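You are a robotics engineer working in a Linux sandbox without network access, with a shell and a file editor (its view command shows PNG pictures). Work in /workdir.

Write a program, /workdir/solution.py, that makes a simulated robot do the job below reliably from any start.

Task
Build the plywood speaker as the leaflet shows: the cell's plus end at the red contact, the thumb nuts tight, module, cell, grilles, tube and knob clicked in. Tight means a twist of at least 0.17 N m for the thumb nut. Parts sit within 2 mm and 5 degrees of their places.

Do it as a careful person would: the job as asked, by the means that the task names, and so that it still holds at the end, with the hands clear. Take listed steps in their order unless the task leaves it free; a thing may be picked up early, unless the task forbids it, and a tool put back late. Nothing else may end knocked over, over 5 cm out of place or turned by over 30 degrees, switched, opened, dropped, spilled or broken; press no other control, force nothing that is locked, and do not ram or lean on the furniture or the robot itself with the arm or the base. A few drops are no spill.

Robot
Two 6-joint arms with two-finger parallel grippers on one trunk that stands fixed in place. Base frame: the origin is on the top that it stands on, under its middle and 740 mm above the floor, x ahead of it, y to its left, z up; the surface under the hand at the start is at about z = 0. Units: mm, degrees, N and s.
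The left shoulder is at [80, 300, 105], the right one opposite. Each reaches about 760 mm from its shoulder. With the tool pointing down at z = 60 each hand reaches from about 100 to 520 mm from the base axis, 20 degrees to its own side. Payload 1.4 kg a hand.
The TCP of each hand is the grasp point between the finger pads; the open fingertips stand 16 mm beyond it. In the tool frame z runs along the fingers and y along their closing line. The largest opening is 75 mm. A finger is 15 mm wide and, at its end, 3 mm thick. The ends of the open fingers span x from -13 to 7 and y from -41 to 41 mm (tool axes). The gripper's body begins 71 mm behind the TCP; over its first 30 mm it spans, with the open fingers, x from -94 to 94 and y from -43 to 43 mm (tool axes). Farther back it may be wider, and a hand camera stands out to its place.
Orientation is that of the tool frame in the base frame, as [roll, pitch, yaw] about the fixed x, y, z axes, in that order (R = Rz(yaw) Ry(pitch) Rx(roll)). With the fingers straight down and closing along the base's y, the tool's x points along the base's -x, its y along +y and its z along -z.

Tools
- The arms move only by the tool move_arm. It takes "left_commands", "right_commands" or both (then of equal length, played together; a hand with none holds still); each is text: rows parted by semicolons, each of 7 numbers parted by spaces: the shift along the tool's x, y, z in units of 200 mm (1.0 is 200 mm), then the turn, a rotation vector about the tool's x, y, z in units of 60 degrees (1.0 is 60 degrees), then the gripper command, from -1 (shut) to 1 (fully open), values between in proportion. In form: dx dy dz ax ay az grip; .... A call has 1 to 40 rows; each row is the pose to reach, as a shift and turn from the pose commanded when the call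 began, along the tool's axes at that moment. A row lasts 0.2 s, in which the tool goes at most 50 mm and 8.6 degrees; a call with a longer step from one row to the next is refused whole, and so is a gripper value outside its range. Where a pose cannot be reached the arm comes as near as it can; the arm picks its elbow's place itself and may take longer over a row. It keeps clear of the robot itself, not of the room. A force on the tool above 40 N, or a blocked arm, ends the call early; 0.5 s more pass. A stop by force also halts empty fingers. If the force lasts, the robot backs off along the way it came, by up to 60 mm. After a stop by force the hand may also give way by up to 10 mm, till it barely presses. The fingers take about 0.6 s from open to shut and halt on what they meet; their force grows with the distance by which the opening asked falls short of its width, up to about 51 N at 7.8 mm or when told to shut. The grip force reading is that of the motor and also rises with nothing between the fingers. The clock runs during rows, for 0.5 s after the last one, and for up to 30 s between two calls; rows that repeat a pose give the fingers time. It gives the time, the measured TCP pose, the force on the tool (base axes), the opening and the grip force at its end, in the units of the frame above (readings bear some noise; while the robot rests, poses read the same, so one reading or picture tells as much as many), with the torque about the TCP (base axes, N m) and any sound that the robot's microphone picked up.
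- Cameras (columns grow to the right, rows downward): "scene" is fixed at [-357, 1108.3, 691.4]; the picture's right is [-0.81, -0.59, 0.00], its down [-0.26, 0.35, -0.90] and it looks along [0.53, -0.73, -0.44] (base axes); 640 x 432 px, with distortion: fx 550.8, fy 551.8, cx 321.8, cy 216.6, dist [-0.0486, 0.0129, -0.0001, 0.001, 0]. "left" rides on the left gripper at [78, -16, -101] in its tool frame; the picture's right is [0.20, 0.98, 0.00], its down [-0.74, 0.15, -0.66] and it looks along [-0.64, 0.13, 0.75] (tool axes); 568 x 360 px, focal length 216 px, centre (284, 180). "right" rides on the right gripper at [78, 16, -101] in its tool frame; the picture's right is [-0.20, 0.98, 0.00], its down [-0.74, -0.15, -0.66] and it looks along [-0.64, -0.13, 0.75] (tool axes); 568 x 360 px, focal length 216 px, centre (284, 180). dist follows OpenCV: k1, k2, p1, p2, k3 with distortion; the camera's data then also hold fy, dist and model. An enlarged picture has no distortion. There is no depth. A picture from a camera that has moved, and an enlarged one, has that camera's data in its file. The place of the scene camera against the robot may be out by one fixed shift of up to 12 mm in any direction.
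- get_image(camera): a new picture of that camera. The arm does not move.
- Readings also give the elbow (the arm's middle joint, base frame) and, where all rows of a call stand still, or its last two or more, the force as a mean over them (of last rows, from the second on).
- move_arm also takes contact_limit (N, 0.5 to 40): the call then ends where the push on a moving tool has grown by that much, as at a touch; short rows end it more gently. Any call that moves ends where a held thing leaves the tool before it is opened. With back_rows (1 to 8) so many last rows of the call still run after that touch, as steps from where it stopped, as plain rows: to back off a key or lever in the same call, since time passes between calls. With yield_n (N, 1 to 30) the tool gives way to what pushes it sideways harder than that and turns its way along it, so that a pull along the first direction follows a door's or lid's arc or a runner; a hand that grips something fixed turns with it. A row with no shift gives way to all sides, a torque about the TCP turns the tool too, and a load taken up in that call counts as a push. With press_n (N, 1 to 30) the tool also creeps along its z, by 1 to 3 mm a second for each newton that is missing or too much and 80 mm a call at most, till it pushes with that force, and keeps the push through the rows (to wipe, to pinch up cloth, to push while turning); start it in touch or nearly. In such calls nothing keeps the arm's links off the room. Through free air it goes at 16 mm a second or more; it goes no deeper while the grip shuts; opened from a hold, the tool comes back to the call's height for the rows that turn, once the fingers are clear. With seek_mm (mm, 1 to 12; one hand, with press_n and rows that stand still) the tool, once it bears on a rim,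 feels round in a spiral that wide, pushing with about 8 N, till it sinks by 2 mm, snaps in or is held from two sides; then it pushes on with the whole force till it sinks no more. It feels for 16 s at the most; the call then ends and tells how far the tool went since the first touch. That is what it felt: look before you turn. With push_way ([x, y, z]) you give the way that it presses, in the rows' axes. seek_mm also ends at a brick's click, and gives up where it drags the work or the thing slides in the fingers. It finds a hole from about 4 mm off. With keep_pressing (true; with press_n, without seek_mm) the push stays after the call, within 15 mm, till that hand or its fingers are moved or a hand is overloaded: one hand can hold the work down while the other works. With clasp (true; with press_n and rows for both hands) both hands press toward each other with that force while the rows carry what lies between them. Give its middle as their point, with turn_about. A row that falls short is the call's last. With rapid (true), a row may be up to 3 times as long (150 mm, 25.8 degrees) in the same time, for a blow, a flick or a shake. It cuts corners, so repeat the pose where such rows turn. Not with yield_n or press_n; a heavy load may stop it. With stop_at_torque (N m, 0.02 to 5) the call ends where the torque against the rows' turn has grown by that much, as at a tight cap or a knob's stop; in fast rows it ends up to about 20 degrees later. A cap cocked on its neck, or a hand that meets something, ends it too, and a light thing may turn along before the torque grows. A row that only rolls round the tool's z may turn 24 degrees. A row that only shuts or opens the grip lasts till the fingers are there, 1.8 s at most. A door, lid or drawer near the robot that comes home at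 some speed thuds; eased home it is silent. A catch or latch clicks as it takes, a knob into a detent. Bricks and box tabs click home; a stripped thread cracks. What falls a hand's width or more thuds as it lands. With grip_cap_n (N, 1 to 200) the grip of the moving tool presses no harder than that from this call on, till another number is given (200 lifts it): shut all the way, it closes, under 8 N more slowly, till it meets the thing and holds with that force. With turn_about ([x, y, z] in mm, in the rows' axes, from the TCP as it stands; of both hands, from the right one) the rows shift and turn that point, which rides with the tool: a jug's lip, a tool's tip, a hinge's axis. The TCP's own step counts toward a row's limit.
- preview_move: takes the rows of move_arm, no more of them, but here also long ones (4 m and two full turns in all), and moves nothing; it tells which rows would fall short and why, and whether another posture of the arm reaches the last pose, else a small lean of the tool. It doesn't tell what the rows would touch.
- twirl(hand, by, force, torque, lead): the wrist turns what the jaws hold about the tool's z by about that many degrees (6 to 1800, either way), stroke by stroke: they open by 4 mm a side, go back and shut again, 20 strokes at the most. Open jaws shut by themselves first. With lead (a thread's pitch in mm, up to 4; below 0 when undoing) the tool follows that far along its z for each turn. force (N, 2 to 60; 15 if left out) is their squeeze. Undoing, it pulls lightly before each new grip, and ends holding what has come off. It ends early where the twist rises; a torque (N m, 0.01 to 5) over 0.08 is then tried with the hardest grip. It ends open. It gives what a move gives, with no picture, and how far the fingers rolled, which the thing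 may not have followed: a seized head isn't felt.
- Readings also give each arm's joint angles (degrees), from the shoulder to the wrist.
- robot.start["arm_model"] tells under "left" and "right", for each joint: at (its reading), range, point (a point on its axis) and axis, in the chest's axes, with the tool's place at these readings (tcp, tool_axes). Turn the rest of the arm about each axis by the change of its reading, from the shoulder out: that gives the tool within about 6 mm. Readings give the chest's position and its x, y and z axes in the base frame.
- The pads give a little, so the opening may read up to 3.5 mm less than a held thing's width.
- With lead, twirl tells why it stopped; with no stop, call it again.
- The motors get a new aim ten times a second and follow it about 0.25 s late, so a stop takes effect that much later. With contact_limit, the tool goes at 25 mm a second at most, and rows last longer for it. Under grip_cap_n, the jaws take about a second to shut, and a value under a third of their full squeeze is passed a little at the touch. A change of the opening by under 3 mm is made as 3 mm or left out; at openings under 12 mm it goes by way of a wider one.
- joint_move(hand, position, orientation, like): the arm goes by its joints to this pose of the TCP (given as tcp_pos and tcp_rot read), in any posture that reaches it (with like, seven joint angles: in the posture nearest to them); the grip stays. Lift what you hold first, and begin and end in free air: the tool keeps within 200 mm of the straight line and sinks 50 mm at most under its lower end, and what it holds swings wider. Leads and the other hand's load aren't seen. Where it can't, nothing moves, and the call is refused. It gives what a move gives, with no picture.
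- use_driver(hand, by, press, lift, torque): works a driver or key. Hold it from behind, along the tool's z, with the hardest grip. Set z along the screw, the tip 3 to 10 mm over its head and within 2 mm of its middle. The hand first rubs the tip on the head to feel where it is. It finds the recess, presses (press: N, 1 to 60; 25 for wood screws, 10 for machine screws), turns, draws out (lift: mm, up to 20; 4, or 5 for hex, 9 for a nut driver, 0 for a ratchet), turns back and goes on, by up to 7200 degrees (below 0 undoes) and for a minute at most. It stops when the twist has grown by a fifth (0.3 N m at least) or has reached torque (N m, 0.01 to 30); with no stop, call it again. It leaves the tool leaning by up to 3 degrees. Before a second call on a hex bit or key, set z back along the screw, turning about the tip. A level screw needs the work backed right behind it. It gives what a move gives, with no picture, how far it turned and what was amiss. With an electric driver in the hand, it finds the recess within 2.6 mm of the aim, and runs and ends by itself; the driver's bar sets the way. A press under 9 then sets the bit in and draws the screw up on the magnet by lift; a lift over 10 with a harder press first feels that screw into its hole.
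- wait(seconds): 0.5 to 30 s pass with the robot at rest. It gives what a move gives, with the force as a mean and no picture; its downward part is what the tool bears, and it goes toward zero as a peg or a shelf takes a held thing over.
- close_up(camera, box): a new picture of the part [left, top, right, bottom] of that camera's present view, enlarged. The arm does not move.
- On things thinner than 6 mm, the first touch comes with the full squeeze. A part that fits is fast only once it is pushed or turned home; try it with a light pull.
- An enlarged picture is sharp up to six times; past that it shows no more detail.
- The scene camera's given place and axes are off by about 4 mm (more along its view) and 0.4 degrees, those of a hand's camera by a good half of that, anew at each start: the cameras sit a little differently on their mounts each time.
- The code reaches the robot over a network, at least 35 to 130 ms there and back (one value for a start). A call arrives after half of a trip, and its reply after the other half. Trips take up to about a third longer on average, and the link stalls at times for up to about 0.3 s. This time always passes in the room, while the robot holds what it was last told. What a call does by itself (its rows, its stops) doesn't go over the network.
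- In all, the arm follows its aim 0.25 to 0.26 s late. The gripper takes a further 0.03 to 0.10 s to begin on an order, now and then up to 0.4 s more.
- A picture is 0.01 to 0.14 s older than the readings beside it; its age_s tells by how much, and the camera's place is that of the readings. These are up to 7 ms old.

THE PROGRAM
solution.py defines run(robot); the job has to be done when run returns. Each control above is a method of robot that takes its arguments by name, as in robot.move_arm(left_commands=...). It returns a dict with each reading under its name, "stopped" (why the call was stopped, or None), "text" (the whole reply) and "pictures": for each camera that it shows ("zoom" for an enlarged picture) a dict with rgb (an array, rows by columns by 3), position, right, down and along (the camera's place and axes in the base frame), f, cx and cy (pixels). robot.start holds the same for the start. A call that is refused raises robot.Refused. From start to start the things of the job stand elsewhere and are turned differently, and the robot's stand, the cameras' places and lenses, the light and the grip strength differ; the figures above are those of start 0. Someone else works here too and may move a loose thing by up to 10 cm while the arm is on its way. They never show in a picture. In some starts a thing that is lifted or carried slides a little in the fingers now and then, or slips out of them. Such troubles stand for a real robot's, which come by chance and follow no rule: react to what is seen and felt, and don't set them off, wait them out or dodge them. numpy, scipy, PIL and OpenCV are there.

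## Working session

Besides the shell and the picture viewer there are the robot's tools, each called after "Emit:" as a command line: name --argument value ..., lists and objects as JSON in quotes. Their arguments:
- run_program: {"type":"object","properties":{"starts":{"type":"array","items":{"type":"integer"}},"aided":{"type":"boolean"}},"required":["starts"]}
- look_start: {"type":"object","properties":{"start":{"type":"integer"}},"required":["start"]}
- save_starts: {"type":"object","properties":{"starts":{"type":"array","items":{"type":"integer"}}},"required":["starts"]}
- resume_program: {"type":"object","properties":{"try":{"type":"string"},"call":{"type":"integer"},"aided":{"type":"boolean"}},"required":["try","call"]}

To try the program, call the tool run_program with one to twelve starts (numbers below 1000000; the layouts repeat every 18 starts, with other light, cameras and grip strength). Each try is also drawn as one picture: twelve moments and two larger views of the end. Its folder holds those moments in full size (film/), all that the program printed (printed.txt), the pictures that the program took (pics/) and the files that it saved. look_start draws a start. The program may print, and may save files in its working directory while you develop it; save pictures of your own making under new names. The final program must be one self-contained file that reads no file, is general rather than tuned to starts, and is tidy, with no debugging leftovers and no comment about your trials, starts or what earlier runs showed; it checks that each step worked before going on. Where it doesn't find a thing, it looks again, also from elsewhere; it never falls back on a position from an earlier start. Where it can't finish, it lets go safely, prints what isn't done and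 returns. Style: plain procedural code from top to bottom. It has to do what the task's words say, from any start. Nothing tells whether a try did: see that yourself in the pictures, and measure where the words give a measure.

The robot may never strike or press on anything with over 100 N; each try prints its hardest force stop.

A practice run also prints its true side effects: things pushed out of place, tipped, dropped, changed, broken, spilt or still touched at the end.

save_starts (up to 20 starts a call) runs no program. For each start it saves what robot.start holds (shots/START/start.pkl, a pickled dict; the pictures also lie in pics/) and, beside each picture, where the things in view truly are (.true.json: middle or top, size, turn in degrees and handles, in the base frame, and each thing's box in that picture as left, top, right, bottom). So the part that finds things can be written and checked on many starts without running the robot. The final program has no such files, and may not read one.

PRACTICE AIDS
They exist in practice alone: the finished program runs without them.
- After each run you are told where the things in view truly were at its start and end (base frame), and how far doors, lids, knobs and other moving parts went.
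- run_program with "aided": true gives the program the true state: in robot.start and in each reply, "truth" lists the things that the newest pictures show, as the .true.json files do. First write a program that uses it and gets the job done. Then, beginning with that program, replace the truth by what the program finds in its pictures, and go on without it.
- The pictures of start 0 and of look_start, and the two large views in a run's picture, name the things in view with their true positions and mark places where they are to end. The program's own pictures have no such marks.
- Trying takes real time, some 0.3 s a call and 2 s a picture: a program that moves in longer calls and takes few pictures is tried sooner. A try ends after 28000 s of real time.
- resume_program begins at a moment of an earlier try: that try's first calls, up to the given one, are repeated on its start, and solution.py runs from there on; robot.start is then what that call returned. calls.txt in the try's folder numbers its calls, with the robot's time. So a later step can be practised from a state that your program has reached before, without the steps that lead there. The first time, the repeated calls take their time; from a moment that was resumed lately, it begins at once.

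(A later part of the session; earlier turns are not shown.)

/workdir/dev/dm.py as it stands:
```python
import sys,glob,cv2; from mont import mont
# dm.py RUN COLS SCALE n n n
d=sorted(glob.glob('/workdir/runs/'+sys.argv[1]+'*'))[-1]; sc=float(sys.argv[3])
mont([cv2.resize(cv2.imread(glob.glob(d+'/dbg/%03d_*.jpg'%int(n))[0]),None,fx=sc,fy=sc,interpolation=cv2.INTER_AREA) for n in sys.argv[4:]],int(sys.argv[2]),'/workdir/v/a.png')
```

Emit:
resume_program --try "049_start115" --call 657

```text
start 115: the program ran to its end; ended at 1239 s after 178 calls; force stops 0; side effects: none; picture: runs/050_start115/film.png
truly, at the start (base frame, mm): speaker cabinet middle [223.0, -5.0, 49.0], turned 100.0 degrees; speaker front panel middle [410.0, -27.0, 24.0], turned -90.0 degrees; partition middle [340.0, 173.0, 34.0], turned -90.0 degrees; loudspeaker driver middle [448.0, 173.0, 28.0], turned -90.0 degrees; partition middle [340.0, 233.0, 34.0], turned -90.0 degrees; loudspeaker driver middle [421.0, 291.0, 28.0], turned 51.0 degrees; amplifier module middle [230.0, 178.0, 39.0], turned -90.0 degrees; rechargeable cell middle [192.0, 262.0, 20.0], turned -64.0 degrees; thumb nut middle [216.0, -218.0, 19.0], turned -56.0 degrees; thumb nut middle [296.0, -213.0, 19.0], turned -60.0 degrees; thumb nut middle [212.0, -344.0, 19.0], turned 84.0 degrees; thumb nut middle [248.0, -298.0, 19.0], turned -40.0 degrees; grille middle [440.0, -232.0, 16.0], turned -90.0 degrees; grille middle [507.0, -333.0, 14.0], turned -144.0 degrees; bass tube middle [350.0, -232.0, 26.0], turned -90.0 degrees; round knob middle [350.0, -302.0, 19.0], turned -90.0 degrees
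truly, at the end (base frame, mm): speaker cabinet middle [238.0, 5.0, 49.0], turned -90.0 degrees; speaker front panel middle [238.0, 6.0, 74.0], turned -90.0 degrees; partition middle [238.0, -38.0, 48.0], turned -90.0 degrees; loudspeaker driver middle [448.0, 173.0, 28.0], turned -90.0 degrees; partition middle [238.0, 49.0, 48.0], turned -90.0 degrees; loudspeaker driver middle [421.0, 291.0, 28.0], turned 51.0 degrees; amplifier module middle [214.0, 5.0, 69.0], turned -90.0 degrees; rechargeable cell middle [260.0, 6.0, 36.0], turned -91.0 degrees; thumb nut middle [198.0, 128.0, 83.0], turned -103.0 degrees; thumb nut middle [278.0, 129.0, 83.0], turned 135.0 degrees; thumb nut middle [198.0, -118.0, 88.0], turned 153.0 degrees; grille middle [440.0, -232.0, 16.0], turned -90.0 degrees; grille middle [510.0, -333.0, 13.0], turned -145.0 degrees; bass tube middle [350.0, -233.0, 26.0], turned -87.0 degrees; round knob middle [350.0, -302.0, 19.0], turned -90.0 degrees; teal t-shirt middle [294.0, 487.0, 36.0], its own corners (two of the hem, then the upper outer ends) [[239.0, 442.0, 1.0], [276.0, 558.0, 1.0], [217.0, 487.0, 4.0], [318.0, 407.0, 1.0]], the middle of its top edge [253.0, 407.0, 22.0], 14% lying open
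```

```bash
cd /workdir; grep "PLAN\|PRINT\|FOUND\|held\|SCREW\|best_rest\|!" runs/050_start115/log.txt | cut -c1-140 | head -60; python3 dev/dm.py 041_start37 4 0.6 42 325 331 366
```

```text
[657] PLAN nut (242 -302 26) right cost 0.1 lean 0 stop None t=900
[661] PRINT trouble: the nut is not where it was
[670]  best_rest tilt 50 -> 180
[671] FOUND nut (260.5 -233.0 11.2) tilt 180 merit 0.76
[671] PLAN nut (261 -233 11) right cost 87.0 lean 30 stop (368 -102 22) t=912
[674] best_rest tilt 178 -> 178
[677] best_rest tilt 178 -> 180
[683] PRINT trouble: the fingers do not get to the nut
[685] PLAN nut (261 -233 11) right cost 89.0 lean 30 stop (368 -102 22) t=957
[688] best_rest tilt 178 -> 179
[692] best_rest tilt 179 -> 179
[692] PRINT trouble: the nut is not where it was
[701]  best_rest tilt 48 -> 180
[702] FOUND nut (261.2 -233.1 11.2) tilt 180 merit 0.74
[702] PLAN nut (261 -233 11) right cost 89.4 lean 30 stop (368 -102 22) t=997
[705] best_rest tilt 178 -> 179
[709] best_rest tilt 178 -> 179
[715] PRINT trouble: the fingers do not get to the nut
[717] PLAN nut (262 -233 11) right cost 92.6 lean 30 stop (368 -102 22) t=1041
[720] best_rest tilt 178 -> 179
[724] best_rest tilt 179 -> 179
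[730] PRINT trouble: the fingers do not get to the nut
[732] PLAN nut (261 -233 11) right cost 94.8 lean 30 stop (368 -102 22) t=1082
[735] best_rest tilt 178 -> 178
[742] best_rest tilt 179 -> 179
[753] held (-4.0 0.2 18.4) z (-0.508 -0.003 0.861) gap 20.2
[757] held (-4.1 0.2 18.3) z (-0.512 -0.002 0.859) gap 20.2
[758]    ! move_arm None ["right hand out of reach, approached as far as the arm can: row 3 (row 3: the arm would meet the robot's body; sho
[758] PRINT trouble: the arm cannot get there
[764] held (-4.1 0.2 18.3) z (-0.511 -0.001 0.860) gap 20.2
[772] PLAN nut (245 -206 22) right cost 33.7 lean 1 stop (367 -172 26) t=1155
[788] held (-4.4 0.2 12.5) z (-1.000 -0.004 0.006) gap 20.2
[791] held (-4.4 0.2 12.5) z (-1.000 -0.004 0.006) gap 20.2
[798] best_rest tilt 52 -> 48
[798] PLAN nut (374 -197 27) right cost 6.8 lean 25 stop None t=1192
[809] held (-1.4 0.3 5.7) z (-0.266 0.002 -0.964) gap 20.5
[812]  held (-1.3 0.3 5.5) z (-0.263 0.002 -0.965) gap 20.5
[820]  held (-1.3 0.3 5.5) z (-0.262 0.001 -0.965) gap 20.5
[825]  held (-1.3 0.3 5.5) z (-0.262 0.001 -0.965) gap 20.5
[830]   held (-1.3 0.3 5.5) z (-0.259 -0.000 -0.966) gap 20.5
[835] SCREW (0.30 0.03 4.85)(-0.5 0.1 140.0)
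```

View /workdir/v/a.png

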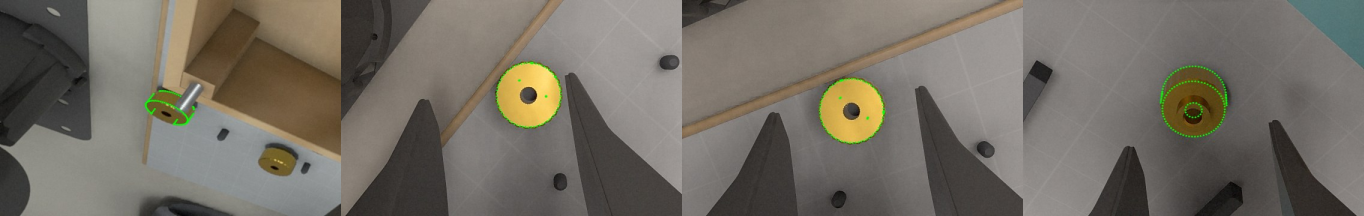

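```bash
cd /workdir; awk -F'[][]' '$2>=672 && $2<=765' runs/050_start115/log.txt | grep "travel\|settle\|TRACE\|open_to\|!\|fit#.*nut" | cut -c1-210 | awk '!/fit#/ || NR%3==0' | head -48; ls runs/050_start115/dbg/*nut.jpg | xargs -n1 basename | tr '\n' ' '
```

```text
[672] travel right (264.6 -232.1 59.8) q (24 26 100 82 93 -9) miss (-0.0 -0.0 0.0 0.4 0.1 -0.1)
[674] fit#16 nut z3.6 e0.70 c0.71 n110 s1.2 d (0.2 -0.0 -1.6) (-0.1 0.1 -0.0)
[675] settle True tol 1.5 (-0.5 -0.1 1.0) (0.2 0.2 -0.2)
[677] fit#19 nut z3.6 e0.68 c0.77 n107 s2.2 d (0.4 0.0 -2.8) (-1.2 -1.2 -0.0)
[683] settle False tol 0.8 (-3.1 -1.9 11.5) (-0.7 0.6 0.0)
[683] TRACE goal (24 30 103 76 94 -8) (0.0 -1.2 -0.6 2.5 0.3 0.2) (0.0 -1.2 -0.6 2.5 0.2 0.2) (0.1 -1.1 -0.6 2.6 0.4 0.2) (0.1 -1.1 -0.6 2.5 0.3 0.2) (0.1 -1.1 -0.6 2.5 0.4 0.2) (0.1 -1.0 -0.6 2.6 0.4 0.2)
[686] travel right (256.7 -226.7 56.6) q (56 -30 152 46 119 -110) miss (0.2 0.8 0.1 -1.2 -0.1 -0.3)
[688] fit#24 nut z3.6 e0.72 c0.71 n114 s2.4 d (0.2 0.5 -3.0) (2.0 -0.5 0.0)
[690] settle True tol 1.5 (-0.2 1.0 -0.5) (0.1 0.1 0.1)
[692] fit#31 nut z3.6 e0.63 c0.52 n103 s1.4 d (-0.0 -0.2 -0.1) (-0.2 -0.3 -0.0)
[695]  travel right (212.1 -302.7 138.8) q (1 -30 123 71 90 -3) miss (-0.2 0.7 -0.1 0.0 -0.3 -0.1)
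[701]  fit#37 nut z3.6 e0.75 c0.98 n124 s0.8 d (0.5 0.2 -0.6) (-0.1 -0.1 0.0)
[703] travel right (261.6 -239.6 54.0) q (-13 1 132 59 63 60) miss (-0.1 0.9 0.3 -0.8 0.2 -0.0)
[705] fit#42 nut z3.6 e0.64 c0.99 n102 s1.2 d (-0.2 0.4 -1.5) (1.4 1.8 -0.0)
[707] settle True tol 1.5 (0.9 0.1 0.9) (0.0 -0.7 -0.1)
[709] fit#48 nut z3.6 e0.65 c1.00 n105 s1.2 d (0.1 0.0 -0.1) (0.3 -0.1 -0.0)
[715] settle False tol 0.8 (-2.3 1.6 2.9) (0.9 1.3 0.3)
[715] TRACE goal (-13 5 135 52 63 60) (-0.1 0.1 -0.3 1.4 -0.3 -0.2) (-0.2 0.2 -0.3 1.4 -0.4 -0.4) (0.0 0.1 -0.3 1.4 -0.4 -0.2) (-0.1 0.3 -0.3 1.4 -0.6 -0.4) (-0.0 0.3 -0.4 1.5 -0.5 -0.4) (0.0 0.7 -0.7 1.8 -0.5 
[718] travel right (267.0 -230.8 54.4) q (25 27 100 81 94 -9) miss (0.3 0.5 0.5 -0.6 0.8 -0.1)
[720] fit#53 nut z3.6 e0.65 c0.70 n105 s2.0 d (-0.6 0.2 -0.1) (0.0 -0.1 0.0)
[722] settle True tol 1.5 (-0.8 -0.1 -0.6) (-0.2 0.3 0.1)
[724] fit#56 nut z3.6 e0.66 c0.70 n106 s0.9 d (0.1 -0.2 -1.1) (-0.8 0.4 0.0)
[730] settle False tol 0.8 (-3.2 -1.2 12.1) (-1.1 0.4 0.3)
[730] TRACE goal (24 30 102 76 93 -9) (0.4 -1.4 -0.5 2.5 0.6 0.5) (0.3 -1.3 -0.5 2.5 0.6 0.5) (0.4 -1.3 -0.6 2.5 0.6 0.6) (0.3 -1.3 -0.5 2.5 0.6 0.5) (0.4 -1.2 -0.6 2.6 0.6 0.5) (0.4 -1.1 -0.7 2.7 0.6 0.5)
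[733] travel right (258.7 -227.6 57.8) q (56 -29 152 46 119 -111) miss (0.1 1.1 -0.0 -1.3 0.7 -0.6)
[735] fit#61 nut z3.6 e0.73 c0.70 n115 s1.3 d (-0.1 0.2 -1.6) (0.1 0.4 0.0)
[740] settle True tol 1.5 (0.6 -0.3 0.8) (0.1 -0.7 0.1)
[742] fit#65 nut z3.6 e0.68 c0.70 n111 s0.9 d (-0.4 -0.5 -1.0) (-1.3 -0.5 -0.0)
[750] settle False tol 0.8 (0.9 0.8 2.6) (0.3 -0.7 -0.1)
[750] TRACE goal (56 -26 158 36 119 -110) (0.5 0.6 -0.9 1.7 0.9 0.8) (0.5 1.0 -1.2 1.9 0.8 1.2) (-0.1 -0.4 -0.5 0.6 0.1 0.2) (0.2 0.9 -0.9 0.8 0.7 0.2) (0.1 1.4 -1.3 1.0 0.5 1.0) (0.2 -0.2 -0.3 0.3 0.5 0.3) (0.
[751] open_to 0 gap 20.2 force 54
[753]  fit#68 nut z3.6 e0.72 c0.76 n93 s0.7 d (0.3 -0.4 0.1) (0.2 -0.0 0.0)
[755] travel right (231.3 -206.3 50.4) q (50 -43 154 34 123 39) miss (-0.3 -0.6 0.3 -0.0 0.6 0.4)
[757]  fit#72 nut z3.6 e0.69 c1.00 n88 s0.7 d (0.1 0.2 0.0) (-0.0 -0.3 -0.1)
[758]    ! move_arm None ["right hand out of reach, approached as far as the arm can: row 3 (row 3: the arm would meet the robot's body; short by 4.0 mm and 0.0 degrees)"] 
[762] travel right (231.1 -203.5 50.2) q (50 -42 154 34 122 39) miss (0.1 0.2 -0.0 -0.3 0.1 -0.2)
[764]  fit#78 nut z3.6 e0.69 c1.00 n89 s1.7 d (0.2 0.3 4.0) (-0.0 -0.2 -0.0)
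002_nut.jpg 003_nut.jpg 008_nut.jpg 009_nut.jpg 010_nut.jpg 015_nut.jpg 016_nut.jpg 017_nut.jpg 019_nut.jpg 020_nut.jpg 021_nut.jpg 024_nut.jpg 025_nut.jpg 026_nut.jpg 029_nut.jpg 030_nut.jpg 031_nut.jpg 036_nut.jpg 037_nut.jpg 038_nut.jpg 042_nut.jpg 043_nut.jpg 044_nut.jpg 046_nut.jpg 047_nut.jpg 048_nut.jpg 051_nut.jpg 052_nut.jpg 053_nut.jpg 055_nut.jpg 056_nut.jpg 057_nut.jpg 060_nut.jpg 061_nut.jpg 062_nut.jpg 065_nut.jpg 066_nut.jpg 067_nut.jpg 068_nut.jpg 069_nut.jpg 072_nut.jpg 073_nut.jpg 074_nut.jpg 077_nut.jpg 078_nut.jpg 079_nut.jpg 082_nut.jpg 083_nut.jpg 086_nut.jpg 087_nut.jpg 090_nut.jpg 091_nut.jpg 092_nut.jpg 095_nut.jpg 096_nut.jpg 097_nut.jpg 100_nut.jpg 101_nut.jpg 102_nut.jpg 104_nut.jpg 105_nut.jpg 107_nut.jpg 108_nut.jpg 109_nut.jpg 113_nut.jpg 117_nut.jpg 121_nut.jpg 125_nut.jpg 129_nut.jpg 130_nut.jpg 
```

```bash
cd /workdir; ls; wc -l src/*.py; ls runs | tail -12
```

```text
dev
pics
runs
shots
solution.py
src
start0
v
    22 src/s00_head.py
    70 src/s10_geom.py
   108 src/s20_arm.py
   240 src/s30_fit.py
    94 src/s35_filter.py
   151 src/s40_shapes.py
   151 src/s45_colours.py
   283 src/s50_move.py
   250 src/s60_see.py
   192 src/s65_survey.py
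   166 src/s70_plan.py
   312 src/s75_handle.py
    46 src/s77_pass.py
    86 src/s78_search.py
   229 src/s80_fit_in.py
   145 src/s85_nuts.py
   170 src/s90_run.py
  2715 total
048_start80
048_start97
048_start98
049_start101
049_start102
049_start104
049_start115
049_start116
049_start124
049_start90
049_start99
050_start115
```

```bash
cd /workdir; cat src/s90_run.py; cat src/s75_handle.py
```

```text
# ---------------------------------------------------------------- the job

def next_part(w, task):
    """The loose thing of the task's kind that lies nearest to its seat."""
    goal = apply(w.marks["cabinet"].pose, task.seat[:3, 3])
    loose = [thing for thing in w.things if thing.kind == task.kind and not thing.done]
    return min(loose, key=lambda thing: norm(middle_of(w, thing) - goal)) if loose else find_small(w, task.kind, goal)


def fetch(w, task):
    """Get a part into a hand in a way that lets it go into its seat. Returns it, and the seat as it will lie there."""
    cabinet = w.marks["cabinet"]
    for _ in range(8):
        thing, stops = held_thing(w), None
        if thing is None:
            thing = next_part(w, task)
            plan = plan_move(w, thing, [cabinet.pose @ task.seat], task.entry + 4)
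            if not take(w, thing, plan):
                continue
            stops = plan.stops
        cost, T = way_to_put(w, thing, [cabinet.pose @ task.seat], task.entry + 4)
        if stops and way_to_put(w, thing, stops, 10)[1] is not None:
            set_down(w, thing, stops)
        elif cost < 25:
            return thing, inv(cabinet.pose) @ T
        elif thing.kind == "partition" and thing.width > 20:
            hand_over(w, thing)
        else:
            put_aside(w, thing)
    raise Trouble(f"no grip takes the {task.kind} to its place")


def height_in_seat(w, task, thing):
    """How high a thing stands over the task's seat, or None if it does not lie in it."""
    T = inv(w.marks["cabinet"].pose) @ pose_of(w, thing)
    off = T[:3, 3] - task.seat[:3, 3]
    inside = norm(off[:2]) < 4.5 and off[2] < task.proud + 4.5 and angle_between(T[:3, 2], task.seat[:3, 2]) < 10
    return off[2] if inside and thing.kind == task.kind and thing.frame not in SIDE else None


def held_square(w, thing):
    """Whether the fingers stand upright over the thing's middle, so that a hard push does not tip it."""
    T = true_tool(w.arms[thing.frame])
    return angle_between(T[:3, 2], [0, 0, -1]) < 17 and norm((middle_of(w, thing) - apply(T, [0, 0, 11]))[:2]) < 10


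def put_in(w, task):
    """Fetch a part, put it into its seat and let go. A nut that its stud has caught is never pulled away."""
    thing, seat = fetch(w, task)
    hand = thing.frame
    try:
        lead_in(w, thing, task, seat)
    except Trouble:
        if thing.kind != "nut" or slipped(w.arms[hand]) or not held_fast(w, hand):
            raise
    if thing.kind != "nut":
        push_home(w, hand, task, 54 if held_square(w, thing) else 12)
    task.thing, thing.shunned, thing.seat = thing, [], seat
    let_go(w, hand, "cabinet")
    if thing.kind == "nut":
        thing.pose = shift(z=task.proud) @ seat
    if thing.kind != "panel":
        sight(w, hand, thing, 2)


def install(w, task):
    """Put one part in its place and make it fast; after a trouble this goes on where it was."""
    if task.thing is None:
        task.thing = next((thing for thing in w.things if height_in_seat(w, task, thing) is not None), None)
    if task.thing is None:
        put_in(w, task)
    if task.kind == "panel":
        close_cabinet(w)
        return
    for _ in range(4):
        height = height_in_seat(w, task, task.thing)
        if clicked(w, task):
            return
        if height is None:
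            task.thing = None
            raise Trouble(f"the {task.kind} does not sit in its place")
        if task.kind == "nut":
            screw_down(w, task)
            return
        if task.press is None and height < 1.6:
            return
        press_on(w, task)
    raise Trouble(f"the {task.kind} does not go home")


def clear_hands(w):
    """Lift the hands off the work. Returns a thing that has slipped from the fingers, if any."""
    lost = None
    for hand, arm in w.arms.items():
        if arm.held and slipped(arm):
            lost, arm.held = arm.held, None
            T, level = pose_of(w, lost), w.marks["board"].pose[2, 3] + rests_of(lost.kind)[0][1]
            set_pose(w, lost, pose(rz(heading(T[:3, 0])), [*T[:2, 3], level]), "base" if lost.kind in LANDMARKS else "board")
        arm.bearing = False
        if true_tool(arm)[2, 3] < 135:
            relax(w, hand)
            if arm.held is None and arm.grip < -0.99 and arm.gap > 2:
                open_to(w, hand, arm.gap + 14)
            rise(w, hand, min(50, 140 - true_tool(arm)[2, 3]))
    return lost


def persist(w, step, *arguments):
    """Do a step; after a trouble lift the hands, find what is missing and try again."""
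    missing = []
    for attempt in range(10):
        try:
            if attempt:
                missing += filter(None, [clear_hands(w)])
            while missing:
                find_again(w, missing.pop())
            step(w, *arguments)
            return
        except Exception as trouble:
            print("trouble:", trouble)
            if isinstance(trouble, Gone):
                missing.append(trouble.thing)
                for task in arguments:
                    task.thing = None if task.thing is trouble.thing else task.thing
    raise Trouble("too many troubles")


def find_the_rest(w):
    """Look for what the survey has missed; what stays hidden is looked for again when its turn comes."""
    for kind in SMALL_KINDS:
        for _ in range(KINDS[kind][0] - sum(thing.kind == kind for thing in w.things)):
            hunches = [thing for thing in w.hunches if thing.kind == kind and not overlaps(w, thing)]
            try:
                find_small(w, kind, middle_of(w, (hunches + [w.marks["board"]])[0]))
            except Trouble as trouble:
                print("trouble:", trouble)


def leave(w):
    """Put down what is still held and take both hands away."""
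    for _ in range(3):
        try:
            clear_hands(w)
            if held_thing(w):
                put_aside(w, held_thing(w))
            for hand in SIDE:
                park(w, hand)
            return
        except Exception as trouble:
            print("trouble:", trouble)
    print("Not done: taking the hands clear")


def build(w, jobs):
    try:
        if not w.surveyed:
            persist(w, survey)
            find_the_rest(w)
            persist(w, place_cabinet)
        while jobs:
            w.task, jobs[0].clicks = jobs[0], w.clicks
            persist(w, install, jobs[0])
            jobs.pop(0).thing.done = True
    except Trouble as trouble:
        print(f"Stopped: {trouble}. Not done:", ", ".join(task.kind for task in jobs))
    leave(w)


def run(robot):
    build(new_world(robot), list_jobs())
# ---------------------------------------------------------------- taking things and setting them down

def corners_of(thing, T):
    return apply(T, np.vstack(SHAPES[thing.kind]["corners"]))


def held_thing(w):
    return next((arm.held for arm in w.arms.values() if arm.held), None)


def slipped(arm):
    """Whether the fingers' opening shows that what they held has left them."""
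    return abs(arm.gap - arm.held.width) > min(4.5, 0.6 * arm.held.width)


def look(w, hand):
    """Learn from a wide picture where the hand is against the landmarks. Returns those that it confirms."""
    pic = take_picture(w, hand)
    return [name for name in standing_marks(w) if track(w, pic, name)]


def rests_at(w, kind, place):
    """The tilts at which such a thing can rest at this place, each with the height that it has then."""
    rests = [(tilt, height + ground_height(w, place[None, :2], tilt)[0]) for tilt, height in rests_of(kind)]
    return [rest for rest in rests if np.isfinite(rest[1])]


def at_ease(w, thing, T):
    """Pose T with the tilt of the nearest way in which such a thing rests, and its height if it is near that."""
    slope = angle_between(T[:3, 2], [0, 0, 1])
    tilt, height = min(rests_at(w, thing.kind, T[:3, 3]), key=lambda rest: abs(rest[0] - slope) + 0.3 * abs(T[2, 3] - rest[1]))
    middle = bounds(SHAPES[thing.kind])[0]
    R = turn_onto(T[:3, 2], (rz(heading(T[:3, 2])) @ ry(tilt))[:, 2]) @ T[:3, :3]
    T = pose(R, apply(T, middle) - R @ middle)
    drop = T[2, 3] - height
    return shift(z=-drop) @ T if drop < 4.5 else T


def in_line(w, thing, T):
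    """Pose T moved into line with the thing's seat, at the height that it has."""
    seat = w.marks["cabinet"].pose @ thing.seat
    seat = seat @ pose(rz(heading((inv(seat) @ T)[:3, 0]))) if thing.kind in ROUND else seat
    return shift(z=T[2, 3] - seat[2, 3]) @ seat


def wrong_way_up(w, pic, thing, T):
    """Whether a nut's or knob's bore, or in doubt what was known before, speaks against its way up at pose T."""
    if thing.kind not in BORES or abs(T[2, 2]) < 0.95:
        return False
    over, *rings = BORES[thing.kind]
    upright, shades = inv(pic["camera"]) @ (T if T[2, 2] > 0 else T @ over), pic["rgb"].mean(2)
    light, bore = (np.median(look_up(pic, shades, apply(upright, [rz(a) @ [radius, 0, z] for a in range(0, 360, 10)])))
                   for z, radius in rings)
    upturned = 0 <= bore < light * (1.33 if pose_of(w, thing)[2, 2] < -0.9 else 0.75)
    return upturned == (T[2, 2] > 0)


def best_rest(w, pic, thing, T):
    """Of all the ways in which a round thing may rest where it is seen, the one that the picture bears out best."""
    eye, centre, poses = pic["camera"][:3, 3], bounds(SHAPES[thing.kind])[0], [T]
    middle = apply(T, centre)
    for tilt, height in rests_at(w, thing.kind, middle):
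        level = height + (ry(tilt) @ centre)[2]
        place = eye + (middle - eye) * (level - eye[2]) / (middle[2] - eye[2])
        poses += [pose(tipped(thing.kind, yaw, tilt), place) @ shift(*-centre) for yaw in range(0, 360 if tilt % 180 else 1, 30)]
    fits = [fit_thing(w, pic, thing, U, spread_for(U, [3, 3, 0.7, 1, 1, 10])) for U in poses]
    best = max(fits, key=lambda found: (support(found) + 2 * found["pose"][2, 2]) * found["colour"])["pose"]
    if wrong_way_up(w, pic, thing, best):
        return min((found["pose"] for found in fits), key=lambda U: U[2, 2] * best[2, 2])
    return best


def sight(w, hand, thing, doubt):
    """Measure a thing that lies within about doubt mm of where it is expected. Returns how sure that is, or 0."""
    seen = look(w, hand)
    if thing.kind in LANDMARKS:
        return float(thing.kind in seen)
    pic = zoom_on(w, hand, corners_of(thing, pose_of(w, thing)), 6 + 2 * doubt)
    if pic is None:
        return 0.0
    if thing.frame == "cabinet":
        track(w, pic, "cabinet")
    T = pose_of(w, thing)
    free = fit_thing(w, pic, thing, T, spread_for(T, [doubt, doubt, 2, 4, 4, 1.5 * doubt]))
    doubtful = merit_of(free) < (0.5 if thing.home is None else 1) or wrong_way_up(w, pic, thing, free["pose"])
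    if thing.kind in SWAY and thing.frame == "board" and doubtful and merit_of(free) > 0.15:
        T = best_rest(w, pic, thing, free["pose"])
        free = fit_thing(w, pic, thing, T, spread_for(T, [2, 2, 2, 4, 4, 4]))
    if thing.seat is None:
        T, sigmas = at_ease(w, thing, free["pose"]), [2.5, 2.5, 0.5 if thing.frame == "board" else 2, 0.5, 0.5, 2]
    else:
        T, sigmas = in_line(w, thing, free["pose"]), [0.4, 0.4, 3, 0.7, 0.7, 0.7]
    level = fit_thing(w, pic, thing, T, spread_for(T, sigmas))
    sunk = thing.seat is None and free["pose"][2, 3] < T[2, 3] - 1.5
    found = level if level["share"] > free["share"] - 0.13 - 0.15 * sunk * (level["share"] > 0.45) and level["strain"] < 4 else free
    if thing.kind == "cell" and thing.seat is None:
        T = found["pose"] @ pose(rx(180), (0, 0, -1.8))
        found = max(found, fit_thing(w, pic, thing, T, spread_for(T, [2, 2, 0.5, 0.5, 0.5, 1])), key=lambda end: end["colour"])
    merit = merit_of(dict(found, strain=free["strain"], colour=max(found["colour"], 0.65 * (thing.kind == "knob"))))
    if merit < 0.33 or found["count"] < 20:
        return 0.0
    set_pose(w, thing, found["pose"], thing.frame)
    return merit


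def measure_held(w, hand, pic=None):
    """See how the thing sits in the fingers: as it was taken, slid down, or else shifted and turned in any way."""
    arm, thing = w.arms[hand], w.arms[hand].held
    if slipped(arm):
        raise Trouble(f"the {thing.kind} has slipped from the fingers")
    pic = pic or zoom_on(w, hand, corners_of(thing, pose_of(w, thing)), 10)
    T, fits = true_tool(arm), []
    down = np.r_[-T[2, :3] * [1, 0, 1] @ thing.anchor[:3, :3], 0, 0, 0]
    for slide, sigmas, penalty, enough in ((0, [thing.play, 0.5, 0.5, 0.5, 0.8, 0.8], 0, 0.72),
                                           (4, [thing.play, 0.5, 0.5, 0.5, 2, 0.8], 0.04, 0.7),
                                           (0, [4, 0.7, 3, 1.5, 7, 3], 0.09, 0.55), (0, [8, 1, 6, 3, 18, 5], 0.16, 0)):
        spread = spread_for(thing.anchor, sigmas) + np.outer(down, down) * 0.4 * slide ** 2
        found = fit_thing(w, pic, thing, T @ thing.anchor @ shift(*down[:3] * slide), spread)
        fits.append((found["share"] - penalty - min(0.008 * found["strain"] ** 2, 0.2), found))
        if found["share"] > enough and found["strain"] < 2.3 + 1.7 * (len(fits) > 1):
            break
    found = max(fits, key=lambda entry: entry[0])[1]
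    if found["share"] < 0.4:
        raise Trouble(f"the {thing.kind} is not seen in the fingers")
    thing.pose = inv(T) @ found["pose"]
    if found is not fits[0][1]:
        thing.anchor = thing.pose
    elif thing.play > 0.6:
        thing.anchor = shift(x=thing.pose[0, 3] - thing.anchor[0, 3]) @ thing.anchor
    thing.play = 0.6


def widest_opening(w, thing, T, width):
    """The widest useful opening at which the fingers still stay clear of what stands beside the thing."""
    solids = obstacles(w, [thing])
    gaps = [min(width + more, 75) for more in (18, 13, 9, 6)]
    free = [clearances(solids, T[None], hand_points(gap), 2.5, 0.01)[0] for gap in gaps]
    return gaps[int(np.argmax(np.array(free) > max(free) - 0.3))]


def share_in_view(w, arm, thing, T):
    """How much of what the camera could show of a thing it would show with the tool at pose T."""
    pic = {"camera": T @ camera_mount(arm), "f": 216, "cx": 284, "cy": 180, "rgb": np.empty((360, 568)),
           "fingers": (fingers_shape(75), inv(camera_mount(arm)), 0.8)}
    shape, seen = SHAPES[thing.kind], inv(pic["camera"]) @ pose_of(w, thing)
    shown = visible_edges(pic, shape, seen, blockers(w, pic, shape, seen, thing)[1:])[0]
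    return len(shown) / max(len(visible_edges(dict(pic, f=20), shape, seen)[0]), 1)


def vantage(w, arm, thing, q):
    """Joint angles near q from which the camera sees the thing past what stands beside it."""
    T, solids, choices = true_tool(arm, q), obstacles(w), []
    for x, y, z in ((0, 0, 0), (-25, 0, 10), (-50, 0, 25), (0, 40, 25), (0, -40, 25), (-30, 40, 45), (-30, -40, 45)):
        U = shift(z=z) @ T @ shift(x, y)
        joints = joints_for(arm, U)
        free = min(clearances(solids, U[None], hand_points(75))[0], own_gap(arm.hand, joints, hand_points(75)))
        if not choices or room(joints) > 2 and free > 6:
            choices.append((min(share_in_view(w, arm, thing, U), 0.8) - 0.01 * len(choices), joints))
    return q if thing.kind in LANDMARKS else max(choices, key=lambda choice: choice[0])[1]


def take(w, thing, plan):
    """Look at the thing from above, grip it as planned and lift it. False: it lies elsewhere than planned."""
    hand, arm = plan.hand, w.arms[plan.hand]
    thing.misses += 1
    if thing.misses > 4 and thing.kind not in LANDMARKS:
        raise Gone(thing)
    planned = pose_of(w, thing)
    relation = inv(planned) @ plan.tool
    height = corners_of(thing, planned)[:, 2].max() - apply(plan.tool, [0, 0, 16])[2]
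    arm.grip = widest_opening(w, thing, plan.tool, 23 if thing.kind == "module" else plan.grip.width) / 37.5 - 1
    above = raised(arm, joints_for(arm, plan.tool), height + 18)
    reach(w, hand, vantage(w, arm, thing, above))
    for lift, doubt, tolerance in ((min(height + 3, 16), 5, 1.5), (0, 1.5, 0.8)):
        in_view = lift or thing.kind in LANDMARKS or share_in_view(w, arm, thing, true_tool(arm)) > 0.6
        if in_view and not sight(w, hand, thing, doubt):
            thing.shunned.append(arm.q)
            raise Gone(thing)
        T = pose_of(w, thing) @ relation
        if norm(to_vector(inv(plan.tool) @ T)) > 18:
            return False
        if lift and norm(true_tool(arm)[:2, 3] - T[:2, 3]) > 20:
            travel(w, hand, raised(arm, joints_for(arm, T), height + 18))
        straight(w, hand, shift(z=lift) @ T)
        arrived = settle(w, hand, shift(z=lift) @ T, tolerance)
    if not arrived and norm(to_vector(inv(T) @ true_tool(arm))[:3] * [0.6, 0.6, 1]) > 2.5:
        thing.shunned.append(arm.q)
        raise Trouble(f"the fingers do not get to the {thing.kind}")
    shut_on(w, hand, thing, relation, plan.grip.width)
    if thing.kind in LANDMARKS:
        loosen(w, thing.kind, [3, 3, 1.5, 1, 1, 1.5], forget=True)
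    rise(w, hand, 24)
    measure_held(w, hand)
    return True


def shut_on(w, hand, thing, grip, width):
    """Shut the fingers on a thing of this width; grip is the tool's planned pose in the thing's frame."""
    arm = w.arms[hand]
    held = inv(true_tool(arm)) @ pose_of(w, thing)
    open_to(w, hand, 0)
    if abs(arm.gap - width + 1) > min(3.5, 0.5 * width):
        thing.shunned.append(arm.q)
        raise Trouble(f"the fingers missed the {thing.kind}")
    arm.held, thing.frame, thing.width, thing.play = thing, hand, arm.gap, 1.0
    thing.seat, thing.home, thing.misses = None, None, 0
    thing.pose = thing.anchor = centred(held, inv(grip))


def centred(before, planned):
    """How a thing sits once the pads have shut on it: they leave it only its shift and turn in their plane."""
    move = to_vector(before @ inv(planned) @ shift(z=10))
    return from_vector(move * [1, 0, 1, 0, 1, 0]) @ shift(z=-10) @ planned


def pressing(arm, force):
    """What the joints' aims must lead by for the tool to push straight down with this force."""
    return jacobian(arm.hand, arm.q)[2] * -force / STIFFNESS


def dip(w, hand, distance):
    """Lower the tool a few mm by the shoulder alone, so that the wrist's friction keeps its aim."""
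    arm = w.arms[hand]
    step = np.eye(6)[1] * (distance / -jacobian(hand, arm.q)[2, 1] + arm.drag[:, 1].mean())
    return send(w, hand, [at_rest(arm, arm.q) + step * part for part in (0.5, 0.75, 1, 1)])


def relax(w, hand):
    """Take all push off the tool."""
    arm = w.arms[hand]
    send(w, hand, [at_rest(arm, arm.q)] * 2)


def let_go(w, hand, frame):
    """Open the fingers a little and rise off the thing, which now belongs to the given frame."""
    arm, thing = w.arms[hand], w.arms[hand].held
    relax(w, hand)
    set_pose(w, thing, pose_of(w, thing), frame)
    arm.held = None
    open_to(w, hand, max(widest_opening(w, thing, true_tool(arm), thing.width + 1), 13))
    rise(w, hand, corners_of(thing, pose_of(w, thing))[:, 2].max() - apply(true_tool(arm), [0, 0, 16])[2] + 14)


def set_down(w, thing, stops):
    """Put the held thing on the mat at one of these poses."""
    hand, arm = thing.frame, w.arms[thing.frame]
    _, T = way_to_put(w, thing, stops, 10)
    if T is None:
        raise Trouble(f"the {thing.kind} cannot be set down as it is held")
    on_board = inv(w.marks["board"].pose) @ T
    reach(w, hand, raised(arm, joints_for(arm, T @ inv(thing.pose)), 18))
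    look(w, hand)
    measure_held(w, hand)
    goal = shift(z=2) @ w.marks["board"].pose @ on_board @ inv(thing.pose)
    straight(w, hand, goal)
    settle(w, hand, goal, 2.0)
    dip(w, hand, 5)
    let_go(w, hand, "base" if thing.kind in LANDMARKS else "board")
    if thing.kind not in LANDMARKS:
        T = pose_of(w, thing)
        set_pose(w, thing, pose(turn_onto(T[:3, 2], stops[0][:3, 2] * [1, 1, 1]) @ T[:3, :3], [*T[:2, 3], stops[0][2, 3]]), "board")
    sight(w, hand, thing, 5)


def put_aside(w, thing):
    """Set the held thing down on the nearest free spot: in a way in which it rests, or else as it is held."""
    here, depth = pose_of(w, thing)[:3, 3], carried_points(w.arms[thing.frame])[:, 2].max()
    for as_held, rest in itertools.product((False, True), mat_rests(thing.kind)):
        for stop in itertools.islice(resting_places(w, thing, here, rest), 40):
            spot = np.r_[stop[:2, 3], w.marks["board"].pose[2, 3] + depth + 1]
            stops = [stop] + [tool(spot, yaw) @ thing.pose for yaw in range(0, 360, 45)] if as_held else swayed(thing.kind, stop)
            if way_to_put(w, thing, stops, 10)[0] < 12 + 12 * as_held:
                set_down(w, thing, stops)
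                return
    raise Trouble(f"there is no place to set the {thing.kind} down")


def cabinet_place(w, ignored=()):
    """Where both hands can work on the cabinet: along the board's near edge, near the robot's middle."""
    cabinet, board = w.marks["cabinet"], w.marks["board"].pose
    solids = obstacles(w, [cabinet, *ignored])
    places = [board @ pose(rz(-90), (-100, y, 60)) for y in range(-45, 61, 5)]
    return min(places, key=lambda T: abs(T[1, 3] - 10) + 30 * max(12 - free_gap(solids, "cabinet", T), 0))


def make_room(w):
    """Move the nuts that keep the cabinet so far to one side that its far studs would be hard to reach."""
    nuts = [thing for thing in w.things if thing.kind == "nut"]
    goal = cabinet_place(w, nuts)
    for nut in nuts:
        here = middle_of(w, nut)
        if (np.abs(apply(inv(goal), here)[:2]) < [160, 77]).all() and abs(cabinet_place(w)[1, 3]) > max(95, abs(goal[1, 3]) + 10):
            stop = next(T for T in resting_places(w, nut, here, mat_rests("nut")[0]) if T[0, 3] > goal[0, 3] + 85)
            plan = plan_move(w, nut, [stop], 10)
            if not take(w, nut, plan):
                raise Trouble("the nut lies elsewhere than it seemed")
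            set_down(w, nut, plan.stops or swayed("nut", stop))


def place_cabinet(w):
    cabinet = w.marks["cabinet"]
    if held_thing(w):
        put_aside(w, held_thing(w))
    make_room(w)
    for _ in range(4):
        goal = cabinet_place(w)
        off = to_vector(inv(goal) @ cabinet.pose)
        if abs(off[0]) < 20 and -6 < off[1] < 12 and norm(off[3:5]) < 1.5 and abs(off[5]) < 4:
            return
        plan = plan_move(w, cabinet, [goal], 15)
        if take(w, cabinet, plan):
            set_down(w, cabinet, plan.stops or [goal])
```

```bash
cd /workdir; grep -n -i -E "trouble|do not get|take|settle" runs/050_start115/log.txt | head -80; python3 dev/dm.py 050_start115 3 0.6 19 20 21 46 47 48
```

```text
9:[661] PRINT trouble: the nut is not where it was
30:[675] settle True tol 1.5 (-0.5 -0.1 1.0) (0.2 0.2 -0.2)
36:[683] settle False tol 0.8 (-3.1 -1.9 11.5) (-0.7 0.6 0.0)
38:[683] PRINT trouble: the fingers do not get to the nut
47:[690] settle True tol 1.5 (-0.2 1.0 -0.5) (0.1 0.1 0.1)
54:[692] PRINT trouble: the nut is not where it was
74:[707] settle True tol 1.5 (0.9 0.1 0.9) (0.0 -0.7 -0.1)
80:[715] settle False tol 0.8 (-2.3 1.6 2.9) (0.9 1.3 0.3)
82:[715] PRINT trouble: the fingers do not get to the nut
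91:[722] settle True tol 1.5 (-0.8 -0.1 -0.6) (-0.2 0.3 0.1)
97:[730] settle False tol 0.8 (-3.2 -1.2 12.1) (-1.1 0.4 0.3)
99:[730] PRINT trouble: the fingers do not get to the nut
108:[740] settle True tol 1.5 (0.6 -0.3 0.8) (0.1 -0.7 0.1)
115:[750] settle False tol 0.8 (0.9 0.8 2.6) (0.3 -0.7 -0.1)
129:[758] PRINT trouble: the arm cannot get there
137:[766] settle True tol 2.0 (1.7 0.1 1.6) (-0.0 -0.3 -0.4)
150:[779] settle True tol 1.5 (0.3 0.2 -0.7) (0.5 0.1 -0.4)
155:[785] settle True tol 0.8 (0.3 -0.5 0.4) (0.2 -0.2 -0.3)
166:[792] settle True tol 2.0 (0.2 0.3 -0.6) (-0.1 0.2 0.0)
180:[802] settle True tol 1.5 (-0.3 0.1 0.7) (-0.3 -0.4 0.1)
184:[806] settle True tol 0.8 (0.0 0.4 0.5) (-0.0 -0.1 -0.1)
195:[818] settle False tol 0.45 (0.3 0.3 -1.2) (-0.5 0.1 0.7)
202:[823] settle True tol 0.45 (-0.0 0.3 0.1) (-0.1 -0.3 0.9)
```

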